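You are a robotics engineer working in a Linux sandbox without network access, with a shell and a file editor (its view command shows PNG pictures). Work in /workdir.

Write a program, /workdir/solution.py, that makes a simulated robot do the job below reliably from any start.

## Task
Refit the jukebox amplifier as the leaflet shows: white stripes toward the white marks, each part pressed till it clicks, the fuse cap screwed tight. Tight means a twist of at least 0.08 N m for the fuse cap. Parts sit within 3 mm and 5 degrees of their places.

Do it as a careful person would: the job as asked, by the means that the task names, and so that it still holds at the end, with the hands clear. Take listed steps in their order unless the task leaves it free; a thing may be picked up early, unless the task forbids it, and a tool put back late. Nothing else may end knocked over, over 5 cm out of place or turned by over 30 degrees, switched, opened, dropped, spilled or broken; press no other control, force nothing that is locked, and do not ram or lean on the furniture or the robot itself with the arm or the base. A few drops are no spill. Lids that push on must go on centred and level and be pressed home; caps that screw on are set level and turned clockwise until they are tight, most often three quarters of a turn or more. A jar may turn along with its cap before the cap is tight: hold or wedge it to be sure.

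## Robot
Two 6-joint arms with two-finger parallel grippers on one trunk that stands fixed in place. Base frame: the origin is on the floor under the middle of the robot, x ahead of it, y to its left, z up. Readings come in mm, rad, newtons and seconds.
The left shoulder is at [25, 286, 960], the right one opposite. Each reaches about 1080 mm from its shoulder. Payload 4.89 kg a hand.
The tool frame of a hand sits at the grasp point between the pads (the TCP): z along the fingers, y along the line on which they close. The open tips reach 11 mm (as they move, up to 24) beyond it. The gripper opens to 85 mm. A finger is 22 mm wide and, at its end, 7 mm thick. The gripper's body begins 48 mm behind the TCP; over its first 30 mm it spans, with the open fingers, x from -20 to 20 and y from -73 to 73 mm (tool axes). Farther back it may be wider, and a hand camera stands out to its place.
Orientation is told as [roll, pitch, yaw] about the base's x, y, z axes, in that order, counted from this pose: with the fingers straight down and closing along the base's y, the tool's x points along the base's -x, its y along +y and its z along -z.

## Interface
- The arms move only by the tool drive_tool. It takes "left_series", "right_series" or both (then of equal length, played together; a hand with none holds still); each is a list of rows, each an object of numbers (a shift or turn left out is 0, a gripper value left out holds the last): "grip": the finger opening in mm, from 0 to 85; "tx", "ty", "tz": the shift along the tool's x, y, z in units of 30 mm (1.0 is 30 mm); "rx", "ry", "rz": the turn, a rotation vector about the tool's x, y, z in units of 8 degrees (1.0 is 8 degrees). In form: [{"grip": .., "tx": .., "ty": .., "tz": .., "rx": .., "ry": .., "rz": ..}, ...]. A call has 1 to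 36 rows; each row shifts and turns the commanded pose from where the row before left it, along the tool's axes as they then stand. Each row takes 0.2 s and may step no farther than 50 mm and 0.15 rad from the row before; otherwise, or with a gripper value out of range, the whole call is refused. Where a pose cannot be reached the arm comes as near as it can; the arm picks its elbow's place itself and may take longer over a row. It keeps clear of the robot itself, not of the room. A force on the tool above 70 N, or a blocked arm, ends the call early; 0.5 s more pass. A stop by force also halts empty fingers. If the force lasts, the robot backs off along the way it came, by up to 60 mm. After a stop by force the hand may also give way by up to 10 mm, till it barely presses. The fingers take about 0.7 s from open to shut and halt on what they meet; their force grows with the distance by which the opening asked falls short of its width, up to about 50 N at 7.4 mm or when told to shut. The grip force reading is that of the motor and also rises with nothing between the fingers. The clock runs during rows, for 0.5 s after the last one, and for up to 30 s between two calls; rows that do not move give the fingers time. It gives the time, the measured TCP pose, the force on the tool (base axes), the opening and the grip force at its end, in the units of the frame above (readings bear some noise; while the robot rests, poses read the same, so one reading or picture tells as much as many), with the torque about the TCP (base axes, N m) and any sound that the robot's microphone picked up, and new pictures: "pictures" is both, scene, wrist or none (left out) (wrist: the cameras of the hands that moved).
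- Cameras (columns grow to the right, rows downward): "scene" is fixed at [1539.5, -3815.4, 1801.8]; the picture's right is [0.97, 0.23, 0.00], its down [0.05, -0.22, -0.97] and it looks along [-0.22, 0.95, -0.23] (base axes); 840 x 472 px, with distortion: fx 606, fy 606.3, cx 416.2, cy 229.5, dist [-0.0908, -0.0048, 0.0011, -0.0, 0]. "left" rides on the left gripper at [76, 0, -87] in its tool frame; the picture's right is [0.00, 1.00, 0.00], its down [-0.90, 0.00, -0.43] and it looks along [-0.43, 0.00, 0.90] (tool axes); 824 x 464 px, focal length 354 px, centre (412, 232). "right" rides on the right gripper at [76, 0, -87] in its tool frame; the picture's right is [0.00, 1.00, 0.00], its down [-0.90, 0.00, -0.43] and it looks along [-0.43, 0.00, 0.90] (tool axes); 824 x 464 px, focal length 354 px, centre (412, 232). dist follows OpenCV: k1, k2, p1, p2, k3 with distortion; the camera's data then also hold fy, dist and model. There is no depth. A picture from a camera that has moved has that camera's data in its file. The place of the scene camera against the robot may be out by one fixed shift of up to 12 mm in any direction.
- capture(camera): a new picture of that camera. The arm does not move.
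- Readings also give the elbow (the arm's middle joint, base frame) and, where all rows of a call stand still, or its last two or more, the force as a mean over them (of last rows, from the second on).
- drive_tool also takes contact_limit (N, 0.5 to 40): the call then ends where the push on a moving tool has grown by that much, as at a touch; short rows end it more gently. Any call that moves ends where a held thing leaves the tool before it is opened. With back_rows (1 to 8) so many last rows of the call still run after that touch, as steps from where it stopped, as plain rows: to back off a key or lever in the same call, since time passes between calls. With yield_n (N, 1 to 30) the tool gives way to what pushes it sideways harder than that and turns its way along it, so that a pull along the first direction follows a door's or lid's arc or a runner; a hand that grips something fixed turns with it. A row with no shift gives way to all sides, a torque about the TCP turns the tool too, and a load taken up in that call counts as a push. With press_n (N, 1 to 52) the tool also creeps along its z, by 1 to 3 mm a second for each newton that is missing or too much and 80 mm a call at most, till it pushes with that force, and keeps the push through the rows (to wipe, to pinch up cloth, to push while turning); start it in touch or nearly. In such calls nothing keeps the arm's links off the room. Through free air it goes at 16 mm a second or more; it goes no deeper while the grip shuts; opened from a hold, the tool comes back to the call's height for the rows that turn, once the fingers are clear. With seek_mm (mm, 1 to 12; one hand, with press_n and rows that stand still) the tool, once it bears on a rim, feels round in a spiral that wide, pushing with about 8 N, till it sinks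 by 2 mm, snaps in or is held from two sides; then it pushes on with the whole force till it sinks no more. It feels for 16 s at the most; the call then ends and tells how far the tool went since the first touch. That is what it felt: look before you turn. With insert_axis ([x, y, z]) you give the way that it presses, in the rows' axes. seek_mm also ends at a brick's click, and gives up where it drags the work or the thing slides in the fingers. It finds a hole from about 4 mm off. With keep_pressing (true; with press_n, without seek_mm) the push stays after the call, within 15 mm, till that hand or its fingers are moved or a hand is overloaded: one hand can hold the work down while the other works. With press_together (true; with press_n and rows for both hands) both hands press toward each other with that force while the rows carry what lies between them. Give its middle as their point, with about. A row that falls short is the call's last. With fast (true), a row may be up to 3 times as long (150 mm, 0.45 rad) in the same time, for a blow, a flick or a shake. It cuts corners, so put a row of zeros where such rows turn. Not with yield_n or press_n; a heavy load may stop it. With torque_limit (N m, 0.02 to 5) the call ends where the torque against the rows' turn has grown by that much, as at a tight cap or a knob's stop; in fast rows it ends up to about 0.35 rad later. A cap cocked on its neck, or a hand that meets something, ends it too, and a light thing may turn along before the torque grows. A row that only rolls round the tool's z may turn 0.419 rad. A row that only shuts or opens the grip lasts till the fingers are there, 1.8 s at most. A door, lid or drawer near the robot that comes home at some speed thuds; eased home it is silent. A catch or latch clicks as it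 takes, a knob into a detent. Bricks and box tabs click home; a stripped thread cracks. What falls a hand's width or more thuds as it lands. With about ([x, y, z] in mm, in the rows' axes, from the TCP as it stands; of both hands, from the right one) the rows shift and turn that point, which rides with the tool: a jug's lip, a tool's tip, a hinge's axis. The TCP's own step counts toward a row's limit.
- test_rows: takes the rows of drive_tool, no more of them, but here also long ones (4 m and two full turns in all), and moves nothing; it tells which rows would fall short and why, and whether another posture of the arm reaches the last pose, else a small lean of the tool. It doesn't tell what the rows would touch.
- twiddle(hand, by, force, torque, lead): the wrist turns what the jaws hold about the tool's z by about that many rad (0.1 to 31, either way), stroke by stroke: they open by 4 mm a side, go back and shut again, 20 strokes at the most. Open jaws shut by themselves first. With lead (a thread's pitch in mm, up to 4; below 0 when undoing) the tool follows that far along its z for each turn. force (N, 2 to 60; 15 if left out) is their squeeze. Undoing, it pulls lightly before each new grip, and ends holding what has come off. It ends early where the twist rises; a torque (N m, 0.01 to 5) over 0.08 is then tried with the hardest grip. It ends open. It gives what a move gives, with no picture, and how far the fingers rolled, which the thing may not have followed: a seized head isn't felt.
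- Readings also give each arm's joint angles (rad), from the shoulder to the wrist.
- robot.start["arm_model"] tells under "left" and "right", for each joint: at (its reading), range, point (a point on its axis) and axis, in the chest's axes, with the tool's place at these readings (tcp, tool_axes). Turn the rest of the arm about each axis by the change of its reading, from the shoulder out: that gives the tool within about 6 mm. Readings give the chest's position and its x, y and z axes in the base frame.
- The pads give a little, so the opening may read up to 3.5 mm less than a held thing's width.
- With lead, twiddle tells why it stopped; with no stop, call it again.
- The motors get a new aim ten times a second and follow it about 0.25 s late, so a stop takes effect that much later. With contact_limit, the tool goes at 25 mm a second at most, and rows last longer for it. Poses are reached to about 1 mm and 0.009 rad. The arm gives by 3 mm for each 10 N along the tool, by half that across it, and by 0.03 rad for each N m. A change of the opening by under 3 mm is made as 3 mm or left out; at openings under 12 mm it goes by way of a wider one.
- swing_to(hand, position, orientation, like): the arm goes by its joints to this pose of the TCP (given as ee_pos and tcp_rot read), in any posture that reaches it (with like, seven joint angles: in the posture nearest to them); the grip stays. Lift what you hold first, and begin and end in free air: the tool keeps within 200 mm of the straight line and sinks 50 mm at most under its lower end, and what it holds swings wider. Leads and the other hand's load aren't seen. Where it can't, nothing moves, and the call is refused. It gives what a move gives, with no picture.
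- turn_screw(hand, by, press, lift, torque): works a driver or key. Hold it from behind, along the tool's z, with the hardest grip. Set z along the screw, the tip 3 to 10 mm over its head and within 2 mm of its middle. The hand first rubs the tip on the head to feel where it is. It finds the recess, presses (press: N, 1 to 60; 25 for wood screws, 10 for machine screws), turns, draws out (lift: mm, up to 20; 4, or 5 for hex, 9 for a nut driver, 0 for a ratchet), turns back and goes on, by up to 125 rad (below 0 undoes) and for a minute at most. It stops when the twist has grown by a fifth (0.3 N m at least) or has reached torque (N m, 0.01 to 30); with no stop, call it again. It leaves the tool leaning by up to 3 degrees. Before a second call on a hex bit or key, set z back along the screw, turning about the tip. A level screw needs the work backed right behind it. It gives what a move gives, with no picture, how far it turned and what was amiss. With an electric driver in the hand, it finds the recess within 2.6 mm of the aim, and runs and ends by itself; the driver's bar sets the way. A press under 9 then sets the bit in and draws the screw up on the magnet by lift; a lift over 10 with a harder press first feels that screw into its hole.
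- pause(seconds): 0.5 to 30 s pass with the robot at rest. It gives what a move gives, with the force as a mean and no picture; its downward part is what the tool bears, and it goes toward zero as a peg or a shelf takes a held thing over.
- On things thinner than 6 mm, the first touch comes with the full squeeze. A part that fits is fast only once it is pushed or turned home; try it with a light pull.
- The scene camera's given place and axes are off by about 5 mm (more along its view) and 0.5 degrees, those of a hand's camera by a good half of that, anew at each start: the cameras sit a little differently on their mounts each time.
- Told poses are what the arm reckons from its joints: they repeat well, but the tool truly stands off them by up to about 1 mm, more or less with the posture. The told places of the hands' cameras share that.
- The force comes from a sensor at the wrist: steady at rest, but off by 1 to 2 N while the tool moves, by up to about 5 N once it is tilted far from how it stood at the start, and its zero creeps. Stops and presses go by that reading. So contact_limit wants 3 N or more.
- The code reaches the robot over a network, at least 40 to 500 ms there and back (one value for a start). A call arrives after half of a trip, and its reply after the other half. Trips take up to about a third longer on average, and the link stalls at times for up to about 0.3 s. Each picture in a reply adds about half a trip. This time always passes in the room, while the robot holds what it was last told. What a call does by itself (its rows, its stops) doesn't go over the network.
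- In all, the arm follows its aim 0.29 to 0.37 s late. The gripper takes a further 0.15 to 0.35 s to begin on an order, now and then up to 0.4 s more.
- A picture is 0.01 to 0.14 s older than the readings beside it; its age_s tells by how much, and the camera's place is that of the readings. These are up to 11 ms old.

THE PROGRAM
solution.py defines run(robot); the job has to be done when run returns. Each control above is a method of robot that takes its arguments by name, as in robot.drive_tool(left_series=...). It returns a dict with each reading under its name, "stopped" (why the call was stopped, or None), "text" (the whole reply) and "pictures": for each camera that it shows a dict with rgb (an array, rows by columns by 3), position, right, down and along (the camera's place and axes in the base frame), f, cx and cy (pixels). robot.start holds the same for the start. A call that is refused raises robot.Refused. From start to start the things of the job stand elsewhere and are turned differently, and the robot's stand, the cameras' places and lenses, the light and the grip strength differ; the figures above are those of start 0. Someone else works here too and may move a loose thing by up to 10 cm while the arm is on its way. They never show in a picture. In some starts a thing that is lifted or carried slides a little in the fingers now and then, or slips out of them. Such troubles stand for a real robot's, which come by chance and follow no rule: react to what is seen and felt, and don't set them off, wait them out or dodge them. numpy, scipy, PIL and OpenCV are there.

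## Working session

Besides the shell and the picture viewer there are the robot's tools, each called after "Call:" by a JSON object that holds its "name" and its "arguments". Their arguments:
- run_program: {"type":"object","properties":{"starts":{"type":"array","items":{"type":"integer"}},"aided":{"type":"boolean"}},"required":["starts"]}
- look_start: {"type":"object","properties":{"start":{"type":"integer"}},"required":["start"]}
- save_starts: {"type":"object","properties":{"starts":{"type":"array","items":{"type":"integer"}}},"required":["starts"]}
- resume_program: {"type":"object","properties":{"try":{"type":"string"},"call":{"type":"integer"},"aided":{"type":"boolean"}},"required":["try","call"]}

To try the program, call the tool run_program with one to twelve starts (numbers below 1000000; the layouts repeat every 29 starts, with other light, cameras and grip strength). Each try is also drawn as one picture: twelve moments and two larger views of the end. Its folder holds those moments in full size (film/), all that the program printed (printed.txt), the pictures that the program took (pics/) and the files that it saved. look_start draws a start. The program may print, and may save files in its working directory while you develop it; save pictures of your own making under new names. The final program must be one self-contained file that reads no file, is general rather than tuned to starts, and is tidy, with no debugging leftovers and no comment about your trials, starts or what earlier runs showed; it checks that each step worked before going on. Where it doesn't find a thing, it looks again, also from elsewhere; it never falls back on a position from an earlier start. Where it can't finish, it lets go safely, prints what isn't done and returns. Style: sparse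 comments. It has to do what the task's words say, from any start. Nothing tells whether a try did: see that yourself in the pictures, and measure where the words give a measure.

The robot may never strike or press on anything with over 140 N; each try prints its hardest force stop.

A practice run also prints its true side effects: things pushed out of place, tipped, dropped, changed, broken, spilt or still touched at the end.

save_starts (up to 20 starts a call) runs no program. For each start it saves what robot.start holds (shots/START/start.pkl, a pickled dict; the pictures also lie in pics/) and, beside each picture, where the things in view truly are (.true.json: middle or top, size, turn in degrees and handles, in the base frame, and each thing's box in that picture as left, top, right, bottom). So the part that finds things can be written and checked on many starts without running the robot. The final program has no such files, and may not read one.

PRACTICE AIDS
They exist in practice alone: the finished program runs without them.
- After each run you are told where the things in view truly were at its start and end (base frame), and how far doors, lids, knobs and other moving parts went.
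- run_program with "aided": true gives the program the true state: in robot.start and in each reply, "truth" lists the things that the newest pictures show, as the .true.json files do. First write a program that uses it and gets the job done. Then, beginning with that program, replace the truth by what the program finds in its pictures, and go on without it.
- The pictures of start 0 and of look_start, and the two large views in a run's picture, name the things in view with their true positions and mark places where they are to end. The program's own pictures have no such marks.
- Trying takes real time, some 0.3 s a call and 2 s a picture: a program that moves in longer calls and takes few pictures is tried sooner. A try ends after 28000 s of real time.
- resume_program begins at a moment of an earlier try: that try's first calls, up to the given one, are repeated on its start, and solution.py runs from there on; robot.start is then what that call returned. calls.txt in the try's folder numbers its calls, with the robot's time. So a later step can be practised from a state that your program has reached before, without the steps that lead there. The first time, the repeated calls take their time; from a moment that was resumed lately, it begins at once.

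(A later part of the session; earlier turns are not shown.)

```bash
cd /workdir && cat src/d3_scene.py src/d4_held.py
```

```text
# ---------------------------------------------------------------- the scene

CLUTTER_TOP = 26
LIKELY = 0.3    # the rating from which a part counts as seen


def rectangle(x, y, half_x, half_y):
    outside = np.maximum(np.abs(x) - half_x, np.abs(y) - half_y)
    return (outside < 0) * (outside > -40) - 1.0 * ((outside > 0) & (outside < 25))


def footprint(kind, upright):
    """The pattern, in the layers of Scene.layers, of a part that rests at the origin with its top toward x."""
    def pattern(x, y):
        z, step = x + kind.length / 2, np.hypot(x[0, 1] - x[0, 0], y[0, 1] - y[0, 0])
        depth = np.minimum(kind.radius(z) - np.abs(y), kind.length / 2 - np.abs(x))
        if upright:
            depth = kind.girth - np.hypot(x, y)
        gx, gy = slope(np.clip(np.float32(depth / step), -0.7, 0.7))
        edges = np.array([gx * gx - gy * gy, 2 * gx * gy]) * (z > kind.pins - 8 * upright - 2)
        zones = np.array([(depth > 0) & (kind.zone(z) == k) for k in range(len(kind.zones))])
        zones = zones / zones.sum((1, 2), keepdims=True) ** 0.5
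        ring = (depth < -3) & (depth > -9)
        return [0.25 * ring / ring.sum(), *(1.5 * edges / np.hypot(*edges).sum()), *(zones / zones.sum())]
    return pattern


def lying(kind, place):
    """The pose of a part that lies with its middle over place, its top toward that frame's x."""
    return place @ shift(z=kind.girth) @ turn(y=np.pi / 2) @ shift(z=-kind.length / 2)


def overlap(a, b):
    return gap_to_balls(a.balls(), b.balls()) < -0.6 * min(a.kind.girth, b.kind.girth)


class Scene:
    """What is known of the table and the things on it."""

    def __init__(self):
        self.table, self.chassis, self.block = USUAL_TABLE, None, None
        self.grid = self.bare = self.top = self.clutter = None
        self.leaflets, self.parts, self.fitted = [], [], []
        self.doubted, self.bumps = [], []    # parts that could not be picked up, and places where the fingers met something
        self.astray = False     # whether the next part may have been left in its seat or dropped

    def bench(self):
        """The chassis frame, turned so that its y points away from the robot."""
        return self.chassis @ turn(z=np.pi * (self.chassis[:2, 1] @ self.chassis[:2, 3] < 0))

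    def wanted(self, kind):
        return sum(seat.kind is kind for seat in JOB if seat not in self.fitted)

    def found(self, kind):
        return [part for part in self.parts if part.kind is kind]

    def seated(self, seat):
        return Part(seat.kind, self.chassis @ seat.pose(), (seat.mouth - seat.z) * (seat.kind in (BULB, FUSE)))

    # What stands in the way

    def platforms(self):
        """The chassis box and the valve block."""
        boxes = ((self.chassis, (150, 95, DECK / 2)), (self.block, (93, 85.5, BLOCK_TOP / 2)))
        return [Solid(pose @ shift(z=half[2]), half) for pose, half in boxes if pose is not None]

    def furniture(self):
        if self.grid is None:
            return [Solid(shift(900, 0, self.table), (650, 1500, 268))]
        solids = deck_solids(self.chassis) + [s for pose in self.leaflets for s in leaflet_solids(pose)]
        return self.platforms() + solids + solids_of(map(self.seated, self.fitted))

    def loose_gaps(self, balls, ignore=()):
        gaps = gap_to_solids(balls, solids_of(part for part in self.parts if part not in ignore))
        if self.clutter is None:
            return gaps
        aside = sample(self.clutter, self.grid.cells(balls[..., :3]))
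        above = balls[..., 2] - self.table - CLUTTER_TOP
        away = np.where((aside > 0) & (above > 0), np.hypot(aside, above), np.maximum(aside, above))
        return np.minimum(gaps, (away - balls[..., 3]).min(-1))

    def in_sight(self, eyes, point):
        """Whether no furniture stands between each eye and the point."""
        steps = np.arange(18, 300, 8)
        ray = point + unit(eyes - point)[..., None, :] * steps[:, None]
        beyond = steps > norm(eyes - point, axis=-1)[..., None]
        return gap_to_solids(np.concatenate([ray, -1000.0 * beyond[..., None]], -1), self.furniture(), 3) > 2

    # The map

    def covered(self, solids, margin):
        mask = np.zeros(self.grid.shape, np.uint8)
        for solid in solids:
            cv2.fillConvexPoly(mask, cv2.convexHull(np.int32(self.grid.cells(solid.points()) + 0.5)), 1)
        return cv2.dilate(mask, disc(margin / self.grid.step)) > 0

    def distance_from(self, mask):
        return np.float32(ndimage.distance_transform_edt(~mask) * self.grid.step)

    def map_clutter(self):
        """Notes how far each cell lies from things on the table that are neither parts nor furniture."""
        known = self.covered(self.furniture(), 10) | self.covered(solids_of(self.parts), 4)
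        things = cv2.morphologyEx(np.uint8(self.top & ~self.bare & ~known), cv2.MORPH_OPEN, disc(3)) > 0
        self.clutter = self.distance_from(things) - self.distance_from(~things) + 1

    def bare_pixels(self, view):
        """The plain patches of a picture that lie on what is known to be bare table."""
        patch = view.flatten(view.plain, self.grid, 0, cv2.INTER_NEAREST).ravel()
        count = view.plain.max() + 1
        good = np.bincount(patch, self.bare.ravel(), count) > 0.3 * np.bincount(patch, None, count) + 80
        return good[view.plain] & (view.plain > 0)

    def lay_out(self, views, chassis):
        """Maps the bare table, the leaflets and the block round the chassis."""
        self.chassis, self.table = chassis, chassis[2, 3]
        grid = self.grid = Grid(self.bench() @ shift(100, -20), 640, 400, 2)
        agreed = np.uint8(grid.vote(views, 0, lambda view: view.plain > 0) > 0.9)
        _, patches, sizes, _ = cv2.connectedComponentsWithStats(cv2.morphologyEx(agreed, cv2.MORPH_OPEN, disc(3)))
        self.bare = (patches > 0) & (sizes[patches, 4] * grid.step ** 2 > 20000)
        if not self.bare.any():
            raise Failed('the table does not show')
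        shown = grid.vote(views, 0, lambda view: 1) > 0.5
        self.bare = shown & (grid.vote(views, 0, self.bare_pixels) > -0.9)
        sure = cv2.morphologyEx(agreed & self.bare, cv2.MORPH_OPEN, disc(3))
        self.top = cv2.fillConvexPoly(0 * sure, cv2.convexHull(cv2.findNonZero(sure)), 1) > 0

        behind = grid.y > 190
        yaws = np.arange(-12, 13, 1.5) * DEG
        match, yaw = grid.search([shown - 2.0 * self.bare], lambda x, y: rectangle(x, y, 212, 98), 260, yaws)
        self.leaflets = []
        for _ in range(2):
            self.leaflets.append(grid.peak(np.where(behind, match, -np.inf), yaw)[0])
            behind = behind & (grid.distance(self.leaflets[-1][:3, 3]) > 420)
        self.find_block(views)
        self.map_clutter()

    def find_block(self, views):
        def top(x, y):
            pattern = rectangle(x, y, 92.5, 85)
            for hole_x, hole_y, radius, _ in itertools.chain(*BLOCK_HOLES.values()):
                pattern[np.hypot(x - hole_x, y - hole_y) < radius] = -3
            return pattern / np.abs(pattern).sum()

        match, yaw = self.grid.search([self.grid.vote(views, BLOCK_TOP, wooden)], top, 160, circle(60))
        pose, _ = self.grid.peak(np.where(self.top, match, -np.inf), yaw)
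        close, yaws = Grid(pose, 180, 180, 1), np.arange(-5, 5.1, 0.5) * DEG
        pose, match = close.peak(*close.search([close.vote(views, BLOCK_TOP, wooden)], top, 130, yaws))
        if match > 0.45:
            self.block = pose

    def refresh(self, views, point):
        """Brings the map round a point up to date."""
        near, shown, bare = self.grid.distance(point) < 130, True, False
        for view in views:
            view.set_bare(self.bare_pixels(view))
            shown &= view.flatten(view.unhidden(self.furniture(), self.table), self.grid) > 0.99
            bare |= view.flatten(view.bare, self.grid) > 0
        self.bare = np.where(near, bare | self.bare & ~shown, self.bare)

    def remove(self, part):
        self.parts.remove(part)
        self.doubted, self.astray = [other for other in self.doubted if other is not part], True
        self.bare |= self.covered(part.solids(), 4)

    # The parts

    def layers(self, views, kind, level, height):
        """Maps at a height over the table: of bare table, of edges by their direction, and of a kind's materials."""
        grid, fine = self.grid, Grid(self.grid.pose, self.grid.x.max(), self.grid.y.max(), self.grid.step / 2)
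        bare, sums, total = 0, np.zeros((2 + len(kind.zones), *grid.shape), np.float32), 1e-3
        solids = [solid for solid in self.furniture() if solid.points()[:, 2].max() > self.table + level + 1]
        for view in views:
            eye = view.camera[:3, 3]
            above = float(eye[2] - self.table - height)
            weight = (above ** 2 * 300 / (grid.distance(eye) ** 2 + above ** 2) ** 1.5) ** 4
            weight *= view.flatten(view.unhidden(solids, self.table + height), grid, height)
            gx, gy = slope(view.flatten(view.tone[..., 0], fine, height))
            edges = [cv2.pyrDown(e / (gx * gx + gy * gy + 0.04 ** 2)) for e in (gx * gx - gy * gy, 2 * gx * gy)]
            tone = view.flatten(view.against_table(), grid, height)
            sums += weight * np.array(edges + [likeness(tone, name) for _, name in kind.zones])
            bare, total = np.maximum(bare, view.flatten(view.bare, grid, height) * (weight > 1e-3)), total + weight
        return [bare, *(sums[:2] / total), *(sums[2:] / total * (1 - bare))]

    def propose(self, views, kind, upright, level, where):
        """Yields the parts that the pictures suggest, resting at a level on the cells that where marks."""
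        layers = self.layers(views, kind, level, level + (kind.length if upright else kind.girth))
        match, yaw = self.grid.search(layers, footprint(kind, upright), max(kind.length / 2, kind.girth) + 14,
                                      [0] if upright else circle(36))
        match[~where] = 0
        for _ in range(self.wanted(kind) + 2):
            place, best = self.grid.peak(match, yaw)
            if best < (0.6 if level else 1):
                break
            match[self.grid.distance(place[:3, 3]) < 0.2 * kind.length + kind.girth] = 0
            place = shift(z=level) @ place
            yield Part(kind, place if upright else lying(kind, place))

    def rate(self, views, part, sides=()):
        """Refits a resting part, either way round, in the nearest views that show it, and rates it from 0 to 1."""
        kind, points = part.kind, part.balls()[:, :3]
        views = [view for view in views
                 if view.read(view.clear, points).mean() > 0.8 and self.in_sight(view.camera[:3, 3], part.centre)]
        views = sorted(views, key=lambda view: norm(view.camera[:3, 3] - part.centre))[:3]
        if not views:
            return 0
        two_way = kind is SHIELD or part.lies and kind in (SMALL, COVER, KNOB, FUSE_CAP)
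        ways = [part.pose] + [part.turned_over()] * two_way
        fits = [fit_part(kind, views, pose, (3, 0.1, 1.5) if part.lies else (2.5, 0.02, 0.7), part.sunk) for pose in ways]
        if part.lies:
            fits += [fit_part(kind, views, frame(side * np.cross(UP, pose[:3, 2])) @ pose, (1.2, 0.06, 0.8))
                     for pose, _ in fits for side in sides]
        part.pose, edges = max(fits, key=lambda fit: fit[1] + 0.08 * right_way_round(kind, views, fit[0]))
        return edges * (0.7 if part.sunk else colour_match(part, views) ** 0.5)

    def still_there(self, view, part):
        """Rates from 0 to 1 how well one more view shows a part where it was seen."""
        view.set_bare(self.bare_pixels(view))
        pose, edges = fit_part(part.kind, [view], part.pose, (0.8, 0.012, 0.3), part.sunk)
        return edges * (0.7 if part.sunk else colour_match(Part(part.kind, pose), [view]) ** 0.5)

    def find_parts(self, views):
        """Takes stock of the parts that are not fitted yet."""
        for view in views:
            view.set_bare(self.bare_pixels(view))
        table = (self.distance_from(self.top) < 20) & ~self.bare & ~self.covered(self.furniture(), 4)
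        self.parts, passed_over = [], []

        def accept(guesses):
            rated = [(self.rate(views, part), part) for part in guesses]
            for rating, part in sorted(rated, key=lambda r: -r[0] * (r[1].kind.length * r[1].kind.girth) ** 0.25):
                if any(p.kind is part.kind and norm(p.centre - part.centre) < 8 for p in self.doubted):
                    passed_over.append(part)
                elif rating > LIKELY and part.kind in missing() and not any(overlap(part, other) for other in self.parts):
                    self.parts.append(part)

        def missing():
            return [kind for kind in KINDS if len(self.found(kind)) < self.wanted(kind)]

        holes = [Part(kind, self.block @ shift(x, y, z), BLOCK_TOP - z) for kind in missing()
                 for x, y, _, z in BLOCK_HOLES.get(kind, ()) if self.block is not None]
        for guesses in (holes, []):
            accept(guesses + [part for kind in missing() if kind is not FUSE
                              for part in self.propose(views, kind, kind.flat, 0, table)])
            table &= ~self.covered(solids_of(self.parts), 2)
        seat = JOB[len(self.fitted)]
        if self.astray and not self.found(seat.kind):
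            accept(self.strays(views, seat, table))
        if not self.found(seat.kind):
            self.doubted = []
            accept(passed_over)
        self.map_clutter()

    def strays(self, views, seat, table):
        """Yields guesses for a part that has been left in its seat, or has fallen."""
        home = self.seated(seat)
        for height in (0, 3, 6):
            yield Part(seat.kind, shift(z=height) @ home.pose, max(home.sunk - height, 0))
        for view in views:
            view.bare = view.bare | cv2.morphologyEx(np.uint8(green(view) | wooden(view)), cv2.MORPH_OPEN, disc(4))
        taken = self.covered(self.furniture()[len(self.platforms()):], 4)
        tops = [(2 * box.half[2], (self.distance_from(~self.covered([box], 0)) > 12) & ~taken) for box in self.platforms()]
        for level, where in [(0, table)] + tops:
            for upright in (False, True) if seat.kind in (KNOB, FUSE_CAP, COVER, SHIELD) else (False,):
                yield from self.propose(views, seat.kind, upright, level, where)


# ---------------------------------------------------------------- a part in the hand

def centred(pose, kind, width):
    """A part's pose in the tool frame, as the shutting fingers leave it."""
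    middle = shift(z=kind.length / 2)
    axis = pose[:3, 2]
    settled = unit(axis * ([0, 1, 0] if abs(axis[1]) > 0.8 else [1, 0, 1]))
    return frame((pose @ middle)[:3, 3] * [1, 0, 1], (turn(*np.cross(axis, settled)) @ pose)[:3, :3]) @ inv(middle)


def fit_in_hand(arm, views, pose, leeway):
    """Refits the pose of a load that may have slid by about leeway; gives it and how well it fits."""
    pivot = frame(Part(arm.load.kind, pose).centre)

    def in_hand(x):
        return shift(*x[:3]) @ pivot @ turn(*x[3:6]) @ inv(pivot) @ pose

    def place(x, view):
        return shift(*x[6:] * (view.hand != arm.name)) @ view.tools[arm.name] @ in_hand(x)

    x, score = fit_outline(arm.load.kind, views, place, [leeway, 0.3, leeway, 0.01, leeway / 40, 0.01, 1, 1, 1])
    return in_hand(x), score


def edge_points(arm, views, pose):
    """How many points of the load's outline the views would show."""
    places = [view.tools[arm.name] @ pose for view in views]
    return sum((view.read(view.clear, apply(place, outline(arm.load.kind, apply(inv(place), view.camera[:3, 3]))[0])) > 0.99).sum()
               for view, place in zip(views, places))


def evidence(arm, views, fit):
    return (fit[1] - 0.2) * edge_points(arm, views, fit[0])


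def search_in_hand(arm, views):
    fits = [fit_in_hand(arm, views, start, 3.5) for start in shift(*combos((-6, 0, 6), (0,), (-6, 0, 6))) @ arm.load.pose]
    return fit_in_hand(arm, views, max(fits, key=lambda fit: evidence(arm, views, fit))[0], 1.5)


def fit_held(arm, views):
    """Brings the pose of an arm's load up to date, and tells how well it fits; 0 if too little of it shows."""
    best, far = fit_in_hand(arm, views, arm.load.pose, 2.8), search_in_hand(arm, views)
    if far[1] > best[1] + 0.06 and evidence(arm, views, far) > 1.1 * evidence(arm, views, best) and edge_points(arm, views, far[0]) >= 70:
        best = far
    if edge_points(arm, views, best[0]) < 50:
        return 0
    arm.load.pose, score = best
    return score


def has_slid(arm, view):
    """Whether the hand's own camera shows its load clearly better somewhere else."""
    (pose, there), (_, here) = search_in_hand(arm, [view]), fit_in_hand(arm, [view], arm.load.pose, 1)
    sight = unit(arm.load.centre - EYE[:3, 3])
    across = norm(np.cross(Part(arm.load.kind, pose).centre - arm.load.centre, sight))
    return here > 0 and there > here + 0.1 and across > 2


def base_band(view, pose, x, y):
    """The brightness of a keyed part's base at places (x, y) in its frame."""
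    points = vector(x, y, 0)[:, None] + np.arange(14, 25)[:, None] * UP
    return np.median(view.read(np.float32(view.rgb.mean(2)), apply(pose, points)), axis=1)


def round_base(view, pose, angles):
    return np.log(base_band(view, pose, 16.8 * np.cos(angles), 16.8 * np.sin(angles)) + 12)


def facing_camera(arm, view):
    """The load's frame, turned toward the camera and centred between the edges of its base; and that turn."""
    held = view.tools[arm.name] @ arm.load.pose
    facing = np.arctan2(*apply(inv(held), view.camera[:3, 3])[1::-1])
    held, across = held @ turn(z=facing), np.arange(-22, 22, 0.1)
    edge = np.abs(ndimage.gaussian_filter1d(base_band(view, held, 0, across), 3, order=1))
    middle, half = combos(np.arange(-4, 4, 0.05), np.arange(15.6, 16.7, 0.1))
    middle = middle[(np.interp(middle - half, across, edge) * np.interp(middle + half, across, edge)).argmax()]
    return held @ shift(y=middle), facing


def find_stripe(arm, views):
    """The azimuth of the load's stripe. Glints stay put from view to view as it rolls, and the stripe does not."""
    angles = np.arange(-55, 56) * DEG
    poses, facing = zip(*[facing_camera(arm, view) for view in views])
    light = np.array([round_base(view, pose, angles) for view, pose in zip(views, poses)])
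    rise = ndimage.uniform_filter1d(light - np.median(light, axis=0), 13) * np.cos(angles)
    k, i = np.unravel_index(rise.argmax(), rise.shape)
    return facing[k] + angles[i]


def centre_stripe(view, pose):
    """The azimuth of the middle of a stripe that lies near the x of a pose, by its two sharp edges; or None."""
    angles = np.arange(-36, 36.1, 0.25) * DEG
    light = round_base(view, pose, angles)
    step = np.exp(light[12:]) - np.exp(light[:-12])
    first, width = combos(np.arange(len(step) - 88), np.arange(48, 88))
    k = (np.sqrt(np.maximum(step[first], 0) * np.maximum(-step[first + width], 0))).argmax()
    rise, fall = first[k] + 6, first[k] + width[k] + 6
    shown = light[rise + 8:fall - 8].mean() - light[[rise - 6, fall + 6]].min() > 0.5
    return (angles[rise] + angles[fall]) / 2 if shown else None


def seated_stripe(part, view):
    """The same for a part in its socket."""
    x, y, z = unit(apply(inv(part.pose), view.camera[:3, 3]) - [16, 0, 19])
    if z > np.cos(15 * DEG) or abs(np.arctan2(y, x)) > 55 * DEG:
        return None
    offset, _ = fit_outline(part.kind, [view], lambda x, _: shift(*x) @ part.pose, [0.6, 0.6, 0.5])
    return centre_stripe(view, shift(*offset) @ part.pose)
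```

Call:
{"name": "run_program", "arguments": {"starts": [46,58,62,56,60,44,54,40,49,34], "aided": true}}

```text
start 46: the program ran to its end; ended at 1917 s after 819 calls; force stops 0; side effects: none; picture: runs/042_start46/film.png
truly, at the start (base frame, mm): amplifier chassis middle [759.0, 104.0, 787.0], turned -47.0 degrees; cartridge fuse middle [793.0, -194.0, 750.0], turned -45.0 degrees; small valve middle [833.0, -347.0, 740.0], turned 129.0 degrees; valve shield middle [644.0, 339.0, 744.0], turned 32.0 degrees; small valve middle [641.0, -203.0, 740.0], turned 148.0 degrees; valve shield middle [505.0, 176.0, 744.0], turned 36.0 degrees; small valve middle [738.0, -87.0, 740.0], turned 44.0 degrees; valve shield middle [488.0, 76.0, 744.0], turned -38.0 degrees; capacitor middle [948.0, -45.0, 747.0], turned 151.0 degrees; tall valve middle [916.0, -360.0, 751.0], turned 125.0 degrees; output valve middle [659.0, -27.0, 746.0], turned 89.0 degrees; output valve middle [639.0, -140.0, 746.0], turned -150.0 degrees; fuse cap middle [507.0, 8.0, 742.0], turned 82.0 degrees; pilot bulb middle [735.0, -158.0, 735.0], turned -82.0 degrees; volume knob middle [581.0, 215.0, 740.0], turned 70.0 degrees; amplifier leaflet middle [966.0, 203.0, 863.0], turned -46.0 degrees
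truly, at the end (base frame, mm): amplifier chassis middle [759.0, 104.0, 787.0], turned -47.0 degrees; small valve middle [705.0, 67.0, 811.0], turned 178.0 degrees; valve shield middle [705.0, 67.0, 815.0], turned 127.0 degrees; small valve middle [667.0, 107.0, 811.0], turned -37.0 degrees; valve shield middle [630.0, 147.0, 815.0], turned -107.0 degrees; small valve middle [630.0, 147.0, 811.0], turned 79.0 degrees; valve shield middle [667.0, 107.0, 815.0], turned -48.0 degrees; capacitor middle [808.0, 150.0, 825.0], turned -48.0 degrees; tall valve middle [686.0, 180.0, 839.0], turned -46.0 degrees; output valve middle [735.0, 129.0, 830.0], turned -47.0 degrees; output valve middle [783.0, 78.0, 830.0], turned -46.0 degrees; fuse cap middle [831.0, 18.0, 809.0], turned -178.0 degrees; lamp cover middle [746.0, 21.0, 804.0], turned 169.0 degrees; volume knob middle [791.0, -24.0, 798.0], turned 21.0 degrees
fitted 15

start 58: the program ran to its end; ended at 2506 s after 1035 calls; force stops 0; side effects: none; picture: runs/042_start58/film.png
truly, at the start (base frame, mm): amplifier chassis middle [752.0, 80.0, 787.0], turned -45.0 degrees; cartridge fuse middle [793.0, -194.0, 750.0], turned -45.0 degrees; small valve middle [834.0, -319.0, 740.0], turned 178.0 degrees; valve shield middle [416.0, 179.0, 744.0], turned -18.0 degrees; small valve middle [763.0, -262.0, 740.0], turned 83.0 degrees; valve shield middle [611.0, 220.0, 744.0], turned 115.0 degrees; small valve middle [930.0, -291.0, 740.0], turned -65.0 degrees; valve shield middle [578.0, -3.0, 744.0], turned -72.0 degrees; capacitor middle [896.0, -371.0, 747.0], turned 72.0 degrees; tall valve middle [682.0, -141.0, 750.0], turned 121.0 degrees; output valve middle [1004.0,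 -118.0, 746.0], turned -57.0 degrees; output valve middle [651.0, -48.0, 746.0], turned -17.0 degrees; pilot bulb middle [739.0, -211.0, 735.0], turned -77.0 degrees; lamp cover middle [555.0, 79.0, 741.0], turned -46.0 degrees; volume knob middle [590.0, -101.0, 740.0], turned -2.0 degrees; amplifier leaflet middle [960.0, 188.0, 863.0], turned -46.0 degrees
truly, at the end (base frame, mm): amplifier chassis middle [752.0, 80.0, 787.0], turned -45.0 degrees; small valve middle [622.0, 120.0, 811.0], turned -125.0 degrees; valve shield middle [660.0, 81.0, 815.0], turned 175.0 degrees; small valve middle [660.0, 81.0, 811.0], turned -139.0 degrees; valve shield middle [622.0, 120.0, 815.0], turned -61.0 degrees; small valve middle [699.0, 42.0, 811.0], turned 73.0 degrees; valve shield middle [699.0, 42.0, 815.0], turned -160.0 degrees; capacitor middle [800.0, 128.0, 825.0], turned -45.0 degrees; tall valve middle [677.0, 154.0, 839.0], turned -46.0 degrees; output valve middle [776.0, 55.0, 830.0], turned -43.0 degrees; output valve middle [727.0, 105.0, 830.0], turned -46.0 degrees; fuse cap middle [827.0, -4.0, 809.0], turned 103.0 degrees; lamp cover middle [742.0, -4.0, 804.0], turned 10.0 degrees; volume knob middle [788.0, -47.0, 798.0], turned 148.0 degrees
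fitted 15

start 62: the program ran to its end; ended at 2107 s after 871 calls; force stops 0; side effects: none; picture: runs/042_start62/film.png
truly, at the start (base frame, mm): amplifier chassis middle [750.0, 117.0, 787.0], turned 133.0 degrees; cartridge fuse middle [793.0, -194.0, 750.0], turned -45.0 degrees; small valve middle [960.0, -72.0, 740.0], turned 162.0 degrees; valve shield middle [502.0, 139.0, 744.0], turned 48.0 degrees; small valve middle [616.0, -124.0, 740.0], turned 113.0 degrees; valve shield middle [560.0, 255.0, 744.0], turned -96.0 degrees; small valve middle [678.0, -214.0, 740.0], turned -4.0 degrees; valve shield middle [469.0, 277.0, 744.0], turned 116.0 degrees; capacitor middle [736.0, -205.0, 747.0], turned 7.0 degrees; tall valve middle [659.0, -90.0, 750.0], turned 178.0 degrees; output valve middle [901.0, -57.0, 746.0], turned 37.0 degrees; output valve middle [632.0, 26.0, 746.0], turned 171.0 degrees; fuse cap middle [501.0, -48.0, 742.0], turned 166.0 degrees; pilot bulb middle [560.0, -29.0, 735.0], turned 58.0 degrees; volume knob middle [570.0, 97.0, 740.0], turned -29.0 degrees; amplifier leaflet middle [925.0, 254.0, 863.0], turned -45.0 degrees
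truly, at the end (base frame, mm): amplifier chassis middle [750.0, 117.0, 787.0], turned 134.0 degrees; small valve middle [804.0, 153.0, 811.0], turned -58.0 degrees; valve shield middle [804.0, 153.0, 815.0], turned 51.0 degrees; small valve middle [841.0, 114.0, 811.0], turned -46.0 degrees; valve shield middle [879.0, 74.0, 815.0], turned -146.0 degrees; small valve middle [879.0, 74.0, 811.0], turned -141.0 degrees; valve shield middle [841.0, 114.0, 815.0], turned 49.0 degrees; capacitor middle [701.0, 70.0, 825.0], turned 134.0 degrees; tall valve middle [823.0, 40.0, 839.0], turned 134.0 degrees; output valve middle [726.0, 142.0, 830.0], turned 134.0 degrees; output valve middle [774.0, 91.0, 830.0], turned 133.0 degrees; lamp cover middle [762.0, 200.0, 804.0], turned 132.0 degrees
fitted 15

start 56: the program ran to its end; ended at 1806 s after 797 calls; force stops 0; side effects: none; picture: runs/042_start56/film.png
truly, at the start (base frame, mm): amplifier chassis middle [717.0, 1.0, 787.0], turned -44.0 degrees; cartridge fuse middle [757.0, -301.0, 750.0], turned -45.0 degrees; small valve middle [713.0, -325.0, 740.0], turned -17.0 degrees; valve shield middle [356.0, 1.0, 744.0], turned 67.0 degrees; small valve middle [905.0, -430.0, 740.0], turned 75.0 degrees; valve shield middle [530.0, -14.0, 744.0], turned -132.0 degrees; small valve middle [817.0, -439.0, 740.0], turned 32.0 degrees; valve shield middle [604.0, 220.0, 744.0], turned -148.0 degrees; capacitor middle [1001.0, -193.0, 747.0], turned 66.0 degrees; tall valve middle [639.0, -170.0, 750.0], turned 145.0 degrees; output valve middle [922.0, -114.0, 746.0], turned 21.0 degrees; output valve middle [545.0, -192.0, 746.0], turned -137.0 degrees; pilot bulb middle [688.0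, -241.0, 735.0], turned 104.0 degrees; lamp cover middle [525.0, 252.0, 741.0], turned 143.0 degrees; volume knob middle [539.0, 123.0, 740.0], turned 11.0 degrees; amplifier leaflet middle [889.0, 132.0, 863.0], turned -45.0 degrees
truly, at the end (base frame, mm): amplifier chassis middle [717.0, 1.0, 787.0], turned -44.0 degrees; small valve middle [665.0, -38.0, 811.0], turned -54.0 degrees; valve shield middle [665.0, -38.0, 815.0], turned -139.0 degrees; valve shield middle [587.0, 39.0, 815.0], turned 36.0 degrees; valve shield middle [626.0, 1.0, 815.0], turned 156.0 degrees; capacitor middle [765.0, 50.0, 825.0], turned -45.0 degrees; tall valve middle [642.0, 75.0, 839.0], turned -44.0 degrees; output valve middle [742.0, -23.0, 830.0], turned -45.0 degrees; output valve middle [692.0, 26.0, 830.0], turned -44.0 degrees; fuse cap middle [793.0, -81.0, 809.0], turned -76.0 degrees; lamp cover middle [708.0, -82.0, 804.0], turned -19.0 degrees; volume knob middle [755.0, -125.0, 798.0], turned -94.0 degrees
fitted 15

start 60: the program ran to its end; ended at 3397 s after 1349 calls; force stops 1, the hardest at 78 N; side effects: amp output on the floor; picture: runs/042_start60/film.png
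truly, at the start (base frame, mm): amplifier chassis middle [764.0, 165.0, 787.0], turned -44.0 degrees; cartridge fuse middle [828.0, -159.0, 750.0], turned -45.0 degrees; small valve middle [884.0, -3.0, 740.0], turned -38.0 degrees; valve shield middle [418.0, 135.0, 744.0], turned 32.0 degrees; small valve middle [870.0, -289.0, 740.0], turned -115.0 degrees; valve shield middle [502.0, 258.0, 744.0], turned -47.0 degrees; small valve middle [645.0, -57.0, 740.0], turned -132.0 degrees; valve shield middle [346.0, 223.0, 744.0], turned 13.0 degrees; capacitor middle [1035.0, -18.0, 747.0], turned 63.0 degrees; tall valve middle [957.0, -325.0, 753.0], turned 68.0 degrees; output valve middle [790.0, -273.0, 746.0], turned -44.0 degrees; output valve middle [750.0, -89.0, 746.0], turned 103.0 degrees; fuse cap middle [588.0, 4.0, 742.0], turned 124.0 degrees; pilot bulb middle [969.0, 23.0, 735.0], turned 119.0 degrees; lamp cover middle [551.0, 140.0, 741.0], turned -57.0 degrees; volume knob middle [470.0, 56.0, 740.0], turned -31.0 degrees
truly, at the end (base frame, mm): amplifier chassis middle [764.0, 165.0, 787.0], turned -44.0 degrees; small valve middle [712.0, 126.0, 811.0], turned -51.0 degrees; valve shield middle [712.0, 126.0, 815.0], turned -114.0 degrees; small valve middle [673.0, 164.0, 811.0], turned -144.0 degrees; valve shield middle [633.0, 202.0, 815.0], turned 96.0 degrees; small valve middle [633.0, 202.0, 811.0], turned -105.0 degrees; valve shield middle [673.0, 164.0, 815.0], turned 151.0 degrees; capacitor middle [812.0, 214.0, 825.0], turned -42.0 degrees; tall valve middle [957.0, -325.0, 753.0], turned 68.0 degrees; output valve middle [389.0, -89.0, 16.0], turned 107.0 degrees; output valve middle [739.0, 189.0, 830.0], turned -44.0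 degrees; fuse cap middle [840.0, 83.0, 809.0], turned 179.0 degrees; lamp cover middle [756.0, 81.0, 804.0], turned -52.0 degrees; volume knob middle [802.0, 39.0, 798.0], turned -14.0 degrees
fitted 13

start 44: the program ran to its end; ended at 2176 s after 873 calls; force stops 0; side effects: none; picture: runs/042_start44/film.png
truly, at the start (base frame, mm): amplifier chassis middle [663.0, 137.0, 787.0], turned 133.0 degrees; cartridge fuse middle [806.0, -260.0, 750.0], turned -49.0 degrees; small valve middle [712.0, -150.0, 740.0], turned -105.0 degrees; valve shield middle [517.0, 47.0, 744.0], turned 137.0 degrees; small valve middle [943.0, -121.0, 740.0], turned -167.0 degrees; valve shield middle [429.0, 137.0, 744.0], turned -41.0 degrees; small valve middle [634.0, -132.0, 740.0], turned 172.0 degrees; valve shield middle [599.0, -52.0, 744.0], turned 42.0 degrees; capacitor middle [731.0, -333.0, 747.0], turned 87.0 degrees; tall valve middle [802.0, -374.0, 750.0], turned 19.0 degrees; output valve middle [769.0, -161.0, 746.0], turned 119.0 degrees; output valve middle [835.0, -429.0, 746.0], turned 170.0 degrees; fuse cap middle [689.0, -86.0, 742.0], turned 124.0 degrees; pilot bulb middle [726.0, -273.0, 735.0], turned 38.0 degrees; lamp cover middle [355.0, 108.0, 741.0], turned -29.0 degrees; volume knob middle [644.0, -233.0, 740.0], turned 61.0 degrees
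truly, at the end (base frame, mm): amplifier chassis middle [663.0, 137.0, 787.0], turned 133.0 degrees; small valve middle [717.0, 173.0, 811.0], turned -2.0 degrees; valve shield middle [754.0, 132.0, 815.0], turned -142.0 degrees; small valve middle [754.0, 132.0, 811.0], turned -72.0 degrees; valve shield middle [717.0, 173.0, 815.0], turned -123.0 degrees; small valve middle [791.0, 92.0, 811.0], turned 92.0 degrees; valve shield middle [791.0, 92.0, 815.0], turned -88.0 degrees; capacitor middle [613.0, 91.0, 825.0], turned 132.0 degrees; tall valve middle [734.0, 60.0, 839.0], turned 135.0 degrees; output valve middle [687.0, 111.0, 830.0], turned 132.0 degrees; output valve middle [639.0, 163.0, 830.0], turned 132.0 degrees; fuse cap middle [592.0, 224.0, 809.0], turned 24.0 degrees; lamp cover middle [677.0, 220.0, 804.0], turned -118.0 degrees; volume knob middle [633.0, 265.0, 798.0], turned -129.0 degrees
fitted 15

start 54: the program ran to its end; ended at 2569 s after 1072 calls; force stops 0; side effects: none; picture: runs/042_start54/film.png
truly, at the start (base frame, mm): amplifier chassis middle [705.0, 27.0, 787.0], turned -43.0 degrees; cartridge fuse middle [722.0, -265.0, 750.0], turned -45.0 degrees; small valve middle [725.0, -458.0, 740.0], turned 176.0 degrees; valve shield middle [511.0, -1.0, 744.0], turned -145.0 degrees; small valve middle [629.0, -210.0, 740.0], turned -119.0 degrees; valve shield middle [452.0, 105.0, 744.0], turned -96.0 degrees; small valve middle [687.0, -296.0, 740.0], turned -178.0 degrees; valve shield middle [354.0, -33.0, 744.0], turned 25.0 degrees; capacitor middle [700.0, -201.0, 747.0], turned -43.0 degrees; tall valve middle [910.0, -133.0, 750.0], turned -44.0 degrees; output valve middle [467.0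, -130.0, 746.0], turned -54.0 degrees; output valve middle [793.0, -455.0, 746.0], turned -47.0 degrees; fuse cap middle [359.0, 72.0, 742.0], turned 83.0 degrees; pilot bulb middle [542.0, -182.0, 735.0], turned 158.0 degrees; lamp cover middle [413.0, -7.0, 741.0], turned 38.0 degrees; volume knob middle [652.0, -115.0, 740.0], turned 9.0 degrees
truly, at the end (base frame, mm): amplifier chassis middle [705.0, 27.0, 787.0], turned -43.0 degrees; valve shield middle [574.0, 62.0, 815.0], turned 102.0 degrees; small valve middle [574.0, 62.0, 811.0], turned -33.0 degrees; valve shield middle [614.0, 25.0, 815.0], turned -65.0 degrees; small valve middle [614.0, 25.0, 811.0], turned -38.0 degrees; valve shield middle [654.0, -13.0, 815.0], turned -116.0 degrees; capacitor middle [752.0, 76.0, 825.0], turned -44.0 degrees; tall valve middle [629.0, 99.0, 839.0], turned -42.0 degrees; output valve middle [680.0, 51.0, 830.0], turned -43.0 degrees; output valve middle [731.0, 3.0, 830.0], turned -44.0 degrees; fuse cap middle [783.0, -54.0, 809.0], turned 173.0 degrees; lamp cover middle [698.0, -57.0, 804.0], turned -173.0 degrees; volume knob middle [745.0, -98.0, 798.0], turned -22.0 degrees
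fitted 15

start 40: the program ran to its end; ended at 2201 s after 863 calls; force stops 0; side effects: none; picture: runs/042_start40/film.png
truly, at the start (base frame, mm): amplifier chassis middle [647.0, -441.0, 787.0], turned -92.0 degrees; cartridge fuse middle [473.0, -648.0, 750.0], turned -90.0 degrees; small valve middle [422.0, -630.0, 740.0], turned 90.0 degrees; valve shield middle [407.0, -210.0, 744.0], turned 27.0 degrees; small valve middle [507.0, -427.0, 740.0], turned -45.0 degrees; valve shield middle [583.0, -163.0, 744.0], turned -59.0 degrees; small valve middle [408.0, -707.0, 740.0], turned -142.0 degrees; valve shield middle [492.0, -305.0, 744.0], turned 126.0 degrees; capacitor middle [446.0, -861.0, 749.0], turned -126.0 degrees; tall valve middle [761.0, -779.0, 750.0], turned 129.0 degrees; output valve middle [465.0, -510.0, 746.0], turned 67.0 degrees; output valve middle [714.0, -664.0, 746.0], turned 173.0 degrees; fuse cap middle [412.0, -329.0, 742.0], turned 88.0 degrees; pilot bulb middle [468.0, -573.0, 735.0], turned -67.0 degrees; lamp cover middle [493.0, -229.0, 741.0], turned -22.0 degrees; volume knob middle [484.0, -134.0, 740.0], turned 171.0 degrees
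truly, at the end (base frame, mm): amplifier chassis middle [647.0, -441.0, 787.0], turned -92.0 degrees; small valve middle [583.0, -429.0, 811.0], turned 29.0 degrees; valve shield middle [586.0, -319.0, 815.0], turned -92.0 degrees; small valve middle [586.0, -319.0, 811.0], turned -132.0 degrees; valve shield middle [585.0, -374.0, 815.0], turned 138.0 degrees; small valve middle [585.0, -374.0, 811.0], turned -174.0 degrees; valve shield middle [583.0, -429.0, 815.0], turned 2.0 degrees; capacitor middle [716.0, -443.0, 825.0], turned -91.0 degrees; tall valve middle [650.0, -336.0, 839.0], turned -91.0 degrees; output valve middle [648.0, -406.0, 830.0], turned -92.0 degrees; output valve middle [646.0, -476.0, 830.0], turned -92.0 degrees; fuse cap middle [638.0, -553.0, 809.0], turned -75.0 degrees; lamp cover middle [580.0, -491.0, 804.0], turned -81.0 degrees; volume knob middle [580.0, -554.0, 798.0], turned 96.0 degrees; valve block middle [536.0, -703.0, 739.0], turned -90.0 degrees
fitted 15

start 49: the program ran to its end; ended at 1895 s after 850 calls; force stops 0; side effects: none; picture: runs/042_start49/film.png
truly, at the start (base frame, mm): amplifier chassis middle [707.0, -457.0, 787.0], turned -95.0 degrees; cartridge fuse middle [523.0, -698.0, 750.0], turned -90.0 degrees; small valve middle [461.0, -654.0, 740.0], turned 142.0 degrees; valve shield middle [625.0, -143.0, 744.0], turned -79.0 degrees; small valve middle [416.0, -840.0, 740.0], turned -102.0 degrees; valve shield middle [484.0, -151.0, 744.0], turned -31.0 degrees; small valve middle [458.0, -698.0, 740.0], turned 84.0 degrees; valve shield middle [709.0, -227.0, 744.0], turned 10.0 degrees; capacitor middle [460.0, -570.0, 747.0], turned -32.0 degrees; tall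 valve middle [885.0, -722.0, 750.0], turned 80.0 degrees; output valve middle [439.0, -334.0, 746.0], turned -102.0 degrees; output valve middle [521.0, -465.0, 746.0], turned 62.0 degrees; fuse cap middle [856.0, -195.0, 742.0], turned 168.0 degrees; pilot bulb middle [435.0, -390.0, 735.0], turned -81.0 degrees; lamp cover middle [735.0, -137.0, 741.0], turned 109.0 degrees; volume knob middle [565.0, -341.0, 740.0], turned 7.0 degrees
truly, at the end (base frame, mm): amplifier chassis middle [707.0, -457.0, 787.0], turned -95.0 degrees; valve shield middle [648.0, -387.0, 815.0], turned 22.0 degrees; valve shield middle [644.0, -442.0, 815.0], turned -124.0 degrees; valve shield middle [653.0, -332.0, 815.0], turned 145.0 degrees; capacitor middle [775.0, -462.0, 825.0], turned -94.0 degrees; tall valve middle [715.0, -352.0, 839.0], turned -94.0 degrees; output valve middle [704.0, -492.0, 830.0], turned -95.0 degrees; output valve middle [710.0, -422.0, 830.0], turned -95.0 degrees; fuse cap middle [692.0, -568.0, 809.0], turned 75.0 degrees; lamp cover middle [637.0, -503.0, 804.0], turned -115.0 degrees; volume knob middle [634.0, -566.0, 798.0], turned 135.0 degrees
fitted 15

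start 34: the program ran to its end; ended at 2351 s after 786 calls; force stops 0; side effects: none; picture: runs/042_start34/film.png
truly, at the start (base frame, mm): amplifier chassis middle [789.0, 77.0, 787.0], turned 140.0 degrees; cartridge fuse middle [832.0, -226.0, 750.0], turned -42.0 degrees; small valve middle [781.0, -195.0, 740.0], turned 16.0 degrees; valve shield middle [653.0, -166.0, 744.0], turned 27.0 degrees; small valve middle [1085.0, -180.0, 740.0], turned 87.0 degrees; valve shield middle [519.0, 178.0, 744.0], turned -153.0 degrees; small valve middle [1049.0, -150.0, 740.0], turned -113.0 degrees; valve shield middle [401.0, 142.0, 744.0], turned -132.0 degrees; capacitor middle [974.0, -385.0, 747.0], turned -19.0 degrees; tall valve middle [828.0, -319.0, 750.0], turned 44.0 degrees; output valve middle [697.0, -47.0, 746.0], turned -174.0 degrees; output valve middle [586.0, -112.0, 746.0], turned 105.0 degrees; fuse cap middle [583.0, 81.0, 742.0], turned 171.0 degrees; pilot bulb middle [524.0, 2.0, 735.0], turned -31.0 degrees; lamp cover middle [596.0, -13.0, 741.0], turned -64.0 degrees; volume knob middle [664.0, 289.0, 740.0], turned 91.0 degrees
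truly, at the end (base frame, mm): amplifier chassis middle [789.0, 77.0, 787.0], turned 140.0 degrees; valve shield middle [653.0, -166.0, 744.0], turned 27.0 degrees; valve shield middle [519.0, 178.0, 744.0], turned -153.0 degrees; valve shield middle [401.0, 142.0, 744.0], turned -132.0 degrees; capacitor middle [974.0, -385.0, 747.0], turned -19.0 degrees; tall valve middle [828.0, -319.0, 750.0], turned 44.0 degrees; output valve middle [697.0, -47.0, 746.0], turned -174.0 degrees; output valve middle [586.0, -112.0, 746.0], turned 105.0 degrees
fitted 6
```

```bash
cd /workdir && cp -r src src_042 && cat tr.sh && bash tr.sh 042 200
```

```text
#!/bin/bash
# tr.sh run : the troubles of each start
for d in /workdir/runs/$1*; do echo "== $(basename $d) $(tail -1 $d/trace.txt)"; grep -nE '^[a-zA-Z]' $d/trace.txt | grep -vE '^[0-9]+:(fit #|cpu|find_chassis|All parts|chest|right_|left_|(left|right) joints|Not fitted)' | cut -c1-${2:-110} | awk -F: '{k=$2 $3} k!=p{print} {p=k}'; done
== 042_start34 cpu 421 clock 2350.7
78:small valve: the part slipped out
83:small valve: the part cannot be reached
110:small valve: none is in sight
115:small valve: the part cannot be reached
166:Stopped: the small valve could not be fitted.
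== 042_start40 cpu 199 clock 2200.8
209:output valve: no place to look the part over
== 042_start44 cpu 165 clock 2175.7
== 042_start46 cpu 178 clock 1916.8
== 042_start49 cpu 165 clock 1895.0
21:fuse: no place to look the part over
== 042_start54 cpu 278 clock 2568.4
86:small valve: it is not where it was seen
104:small valve: none is in sight
172:valve shield: it does not go in
194:valve shield: it is not where it was seen
== 042_start56 cpu 192 clock 1806.0
== 042_start58 cpu 463 clock 2505.6
42:lamp cover: it is not where it was seen
108:small valve: none is in sight
159:valve shield: it is not where it was seen
177:valve shield: none is in sight
180:valve shield: it is not where it was seen
== 042_start60 cpu 512 clock 3397.2
23:pilot bulb: the part slipped out
241:output valve: no clear way for the right arm
260:output valve: it does not go in
263:output valve: the hand does not hold what it should
267:output valve: it is not where it was seen
291:output valve: none is in sight
294:output valve: it is not where it was seen
297:output valve: none is in sight
303:output valve: it is not where it was seen
306:output valve: none is in sight
312:output valve: it is not where it was seen
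315:output valve: none is in sight
321:output valve: it is not where it was seen
324:output valve: none is in sight
325:Stopped: the output valve could not be fitted.
== 042_start62 cpu 203 clock 2106.5
253:tall valve: it does not go in
```

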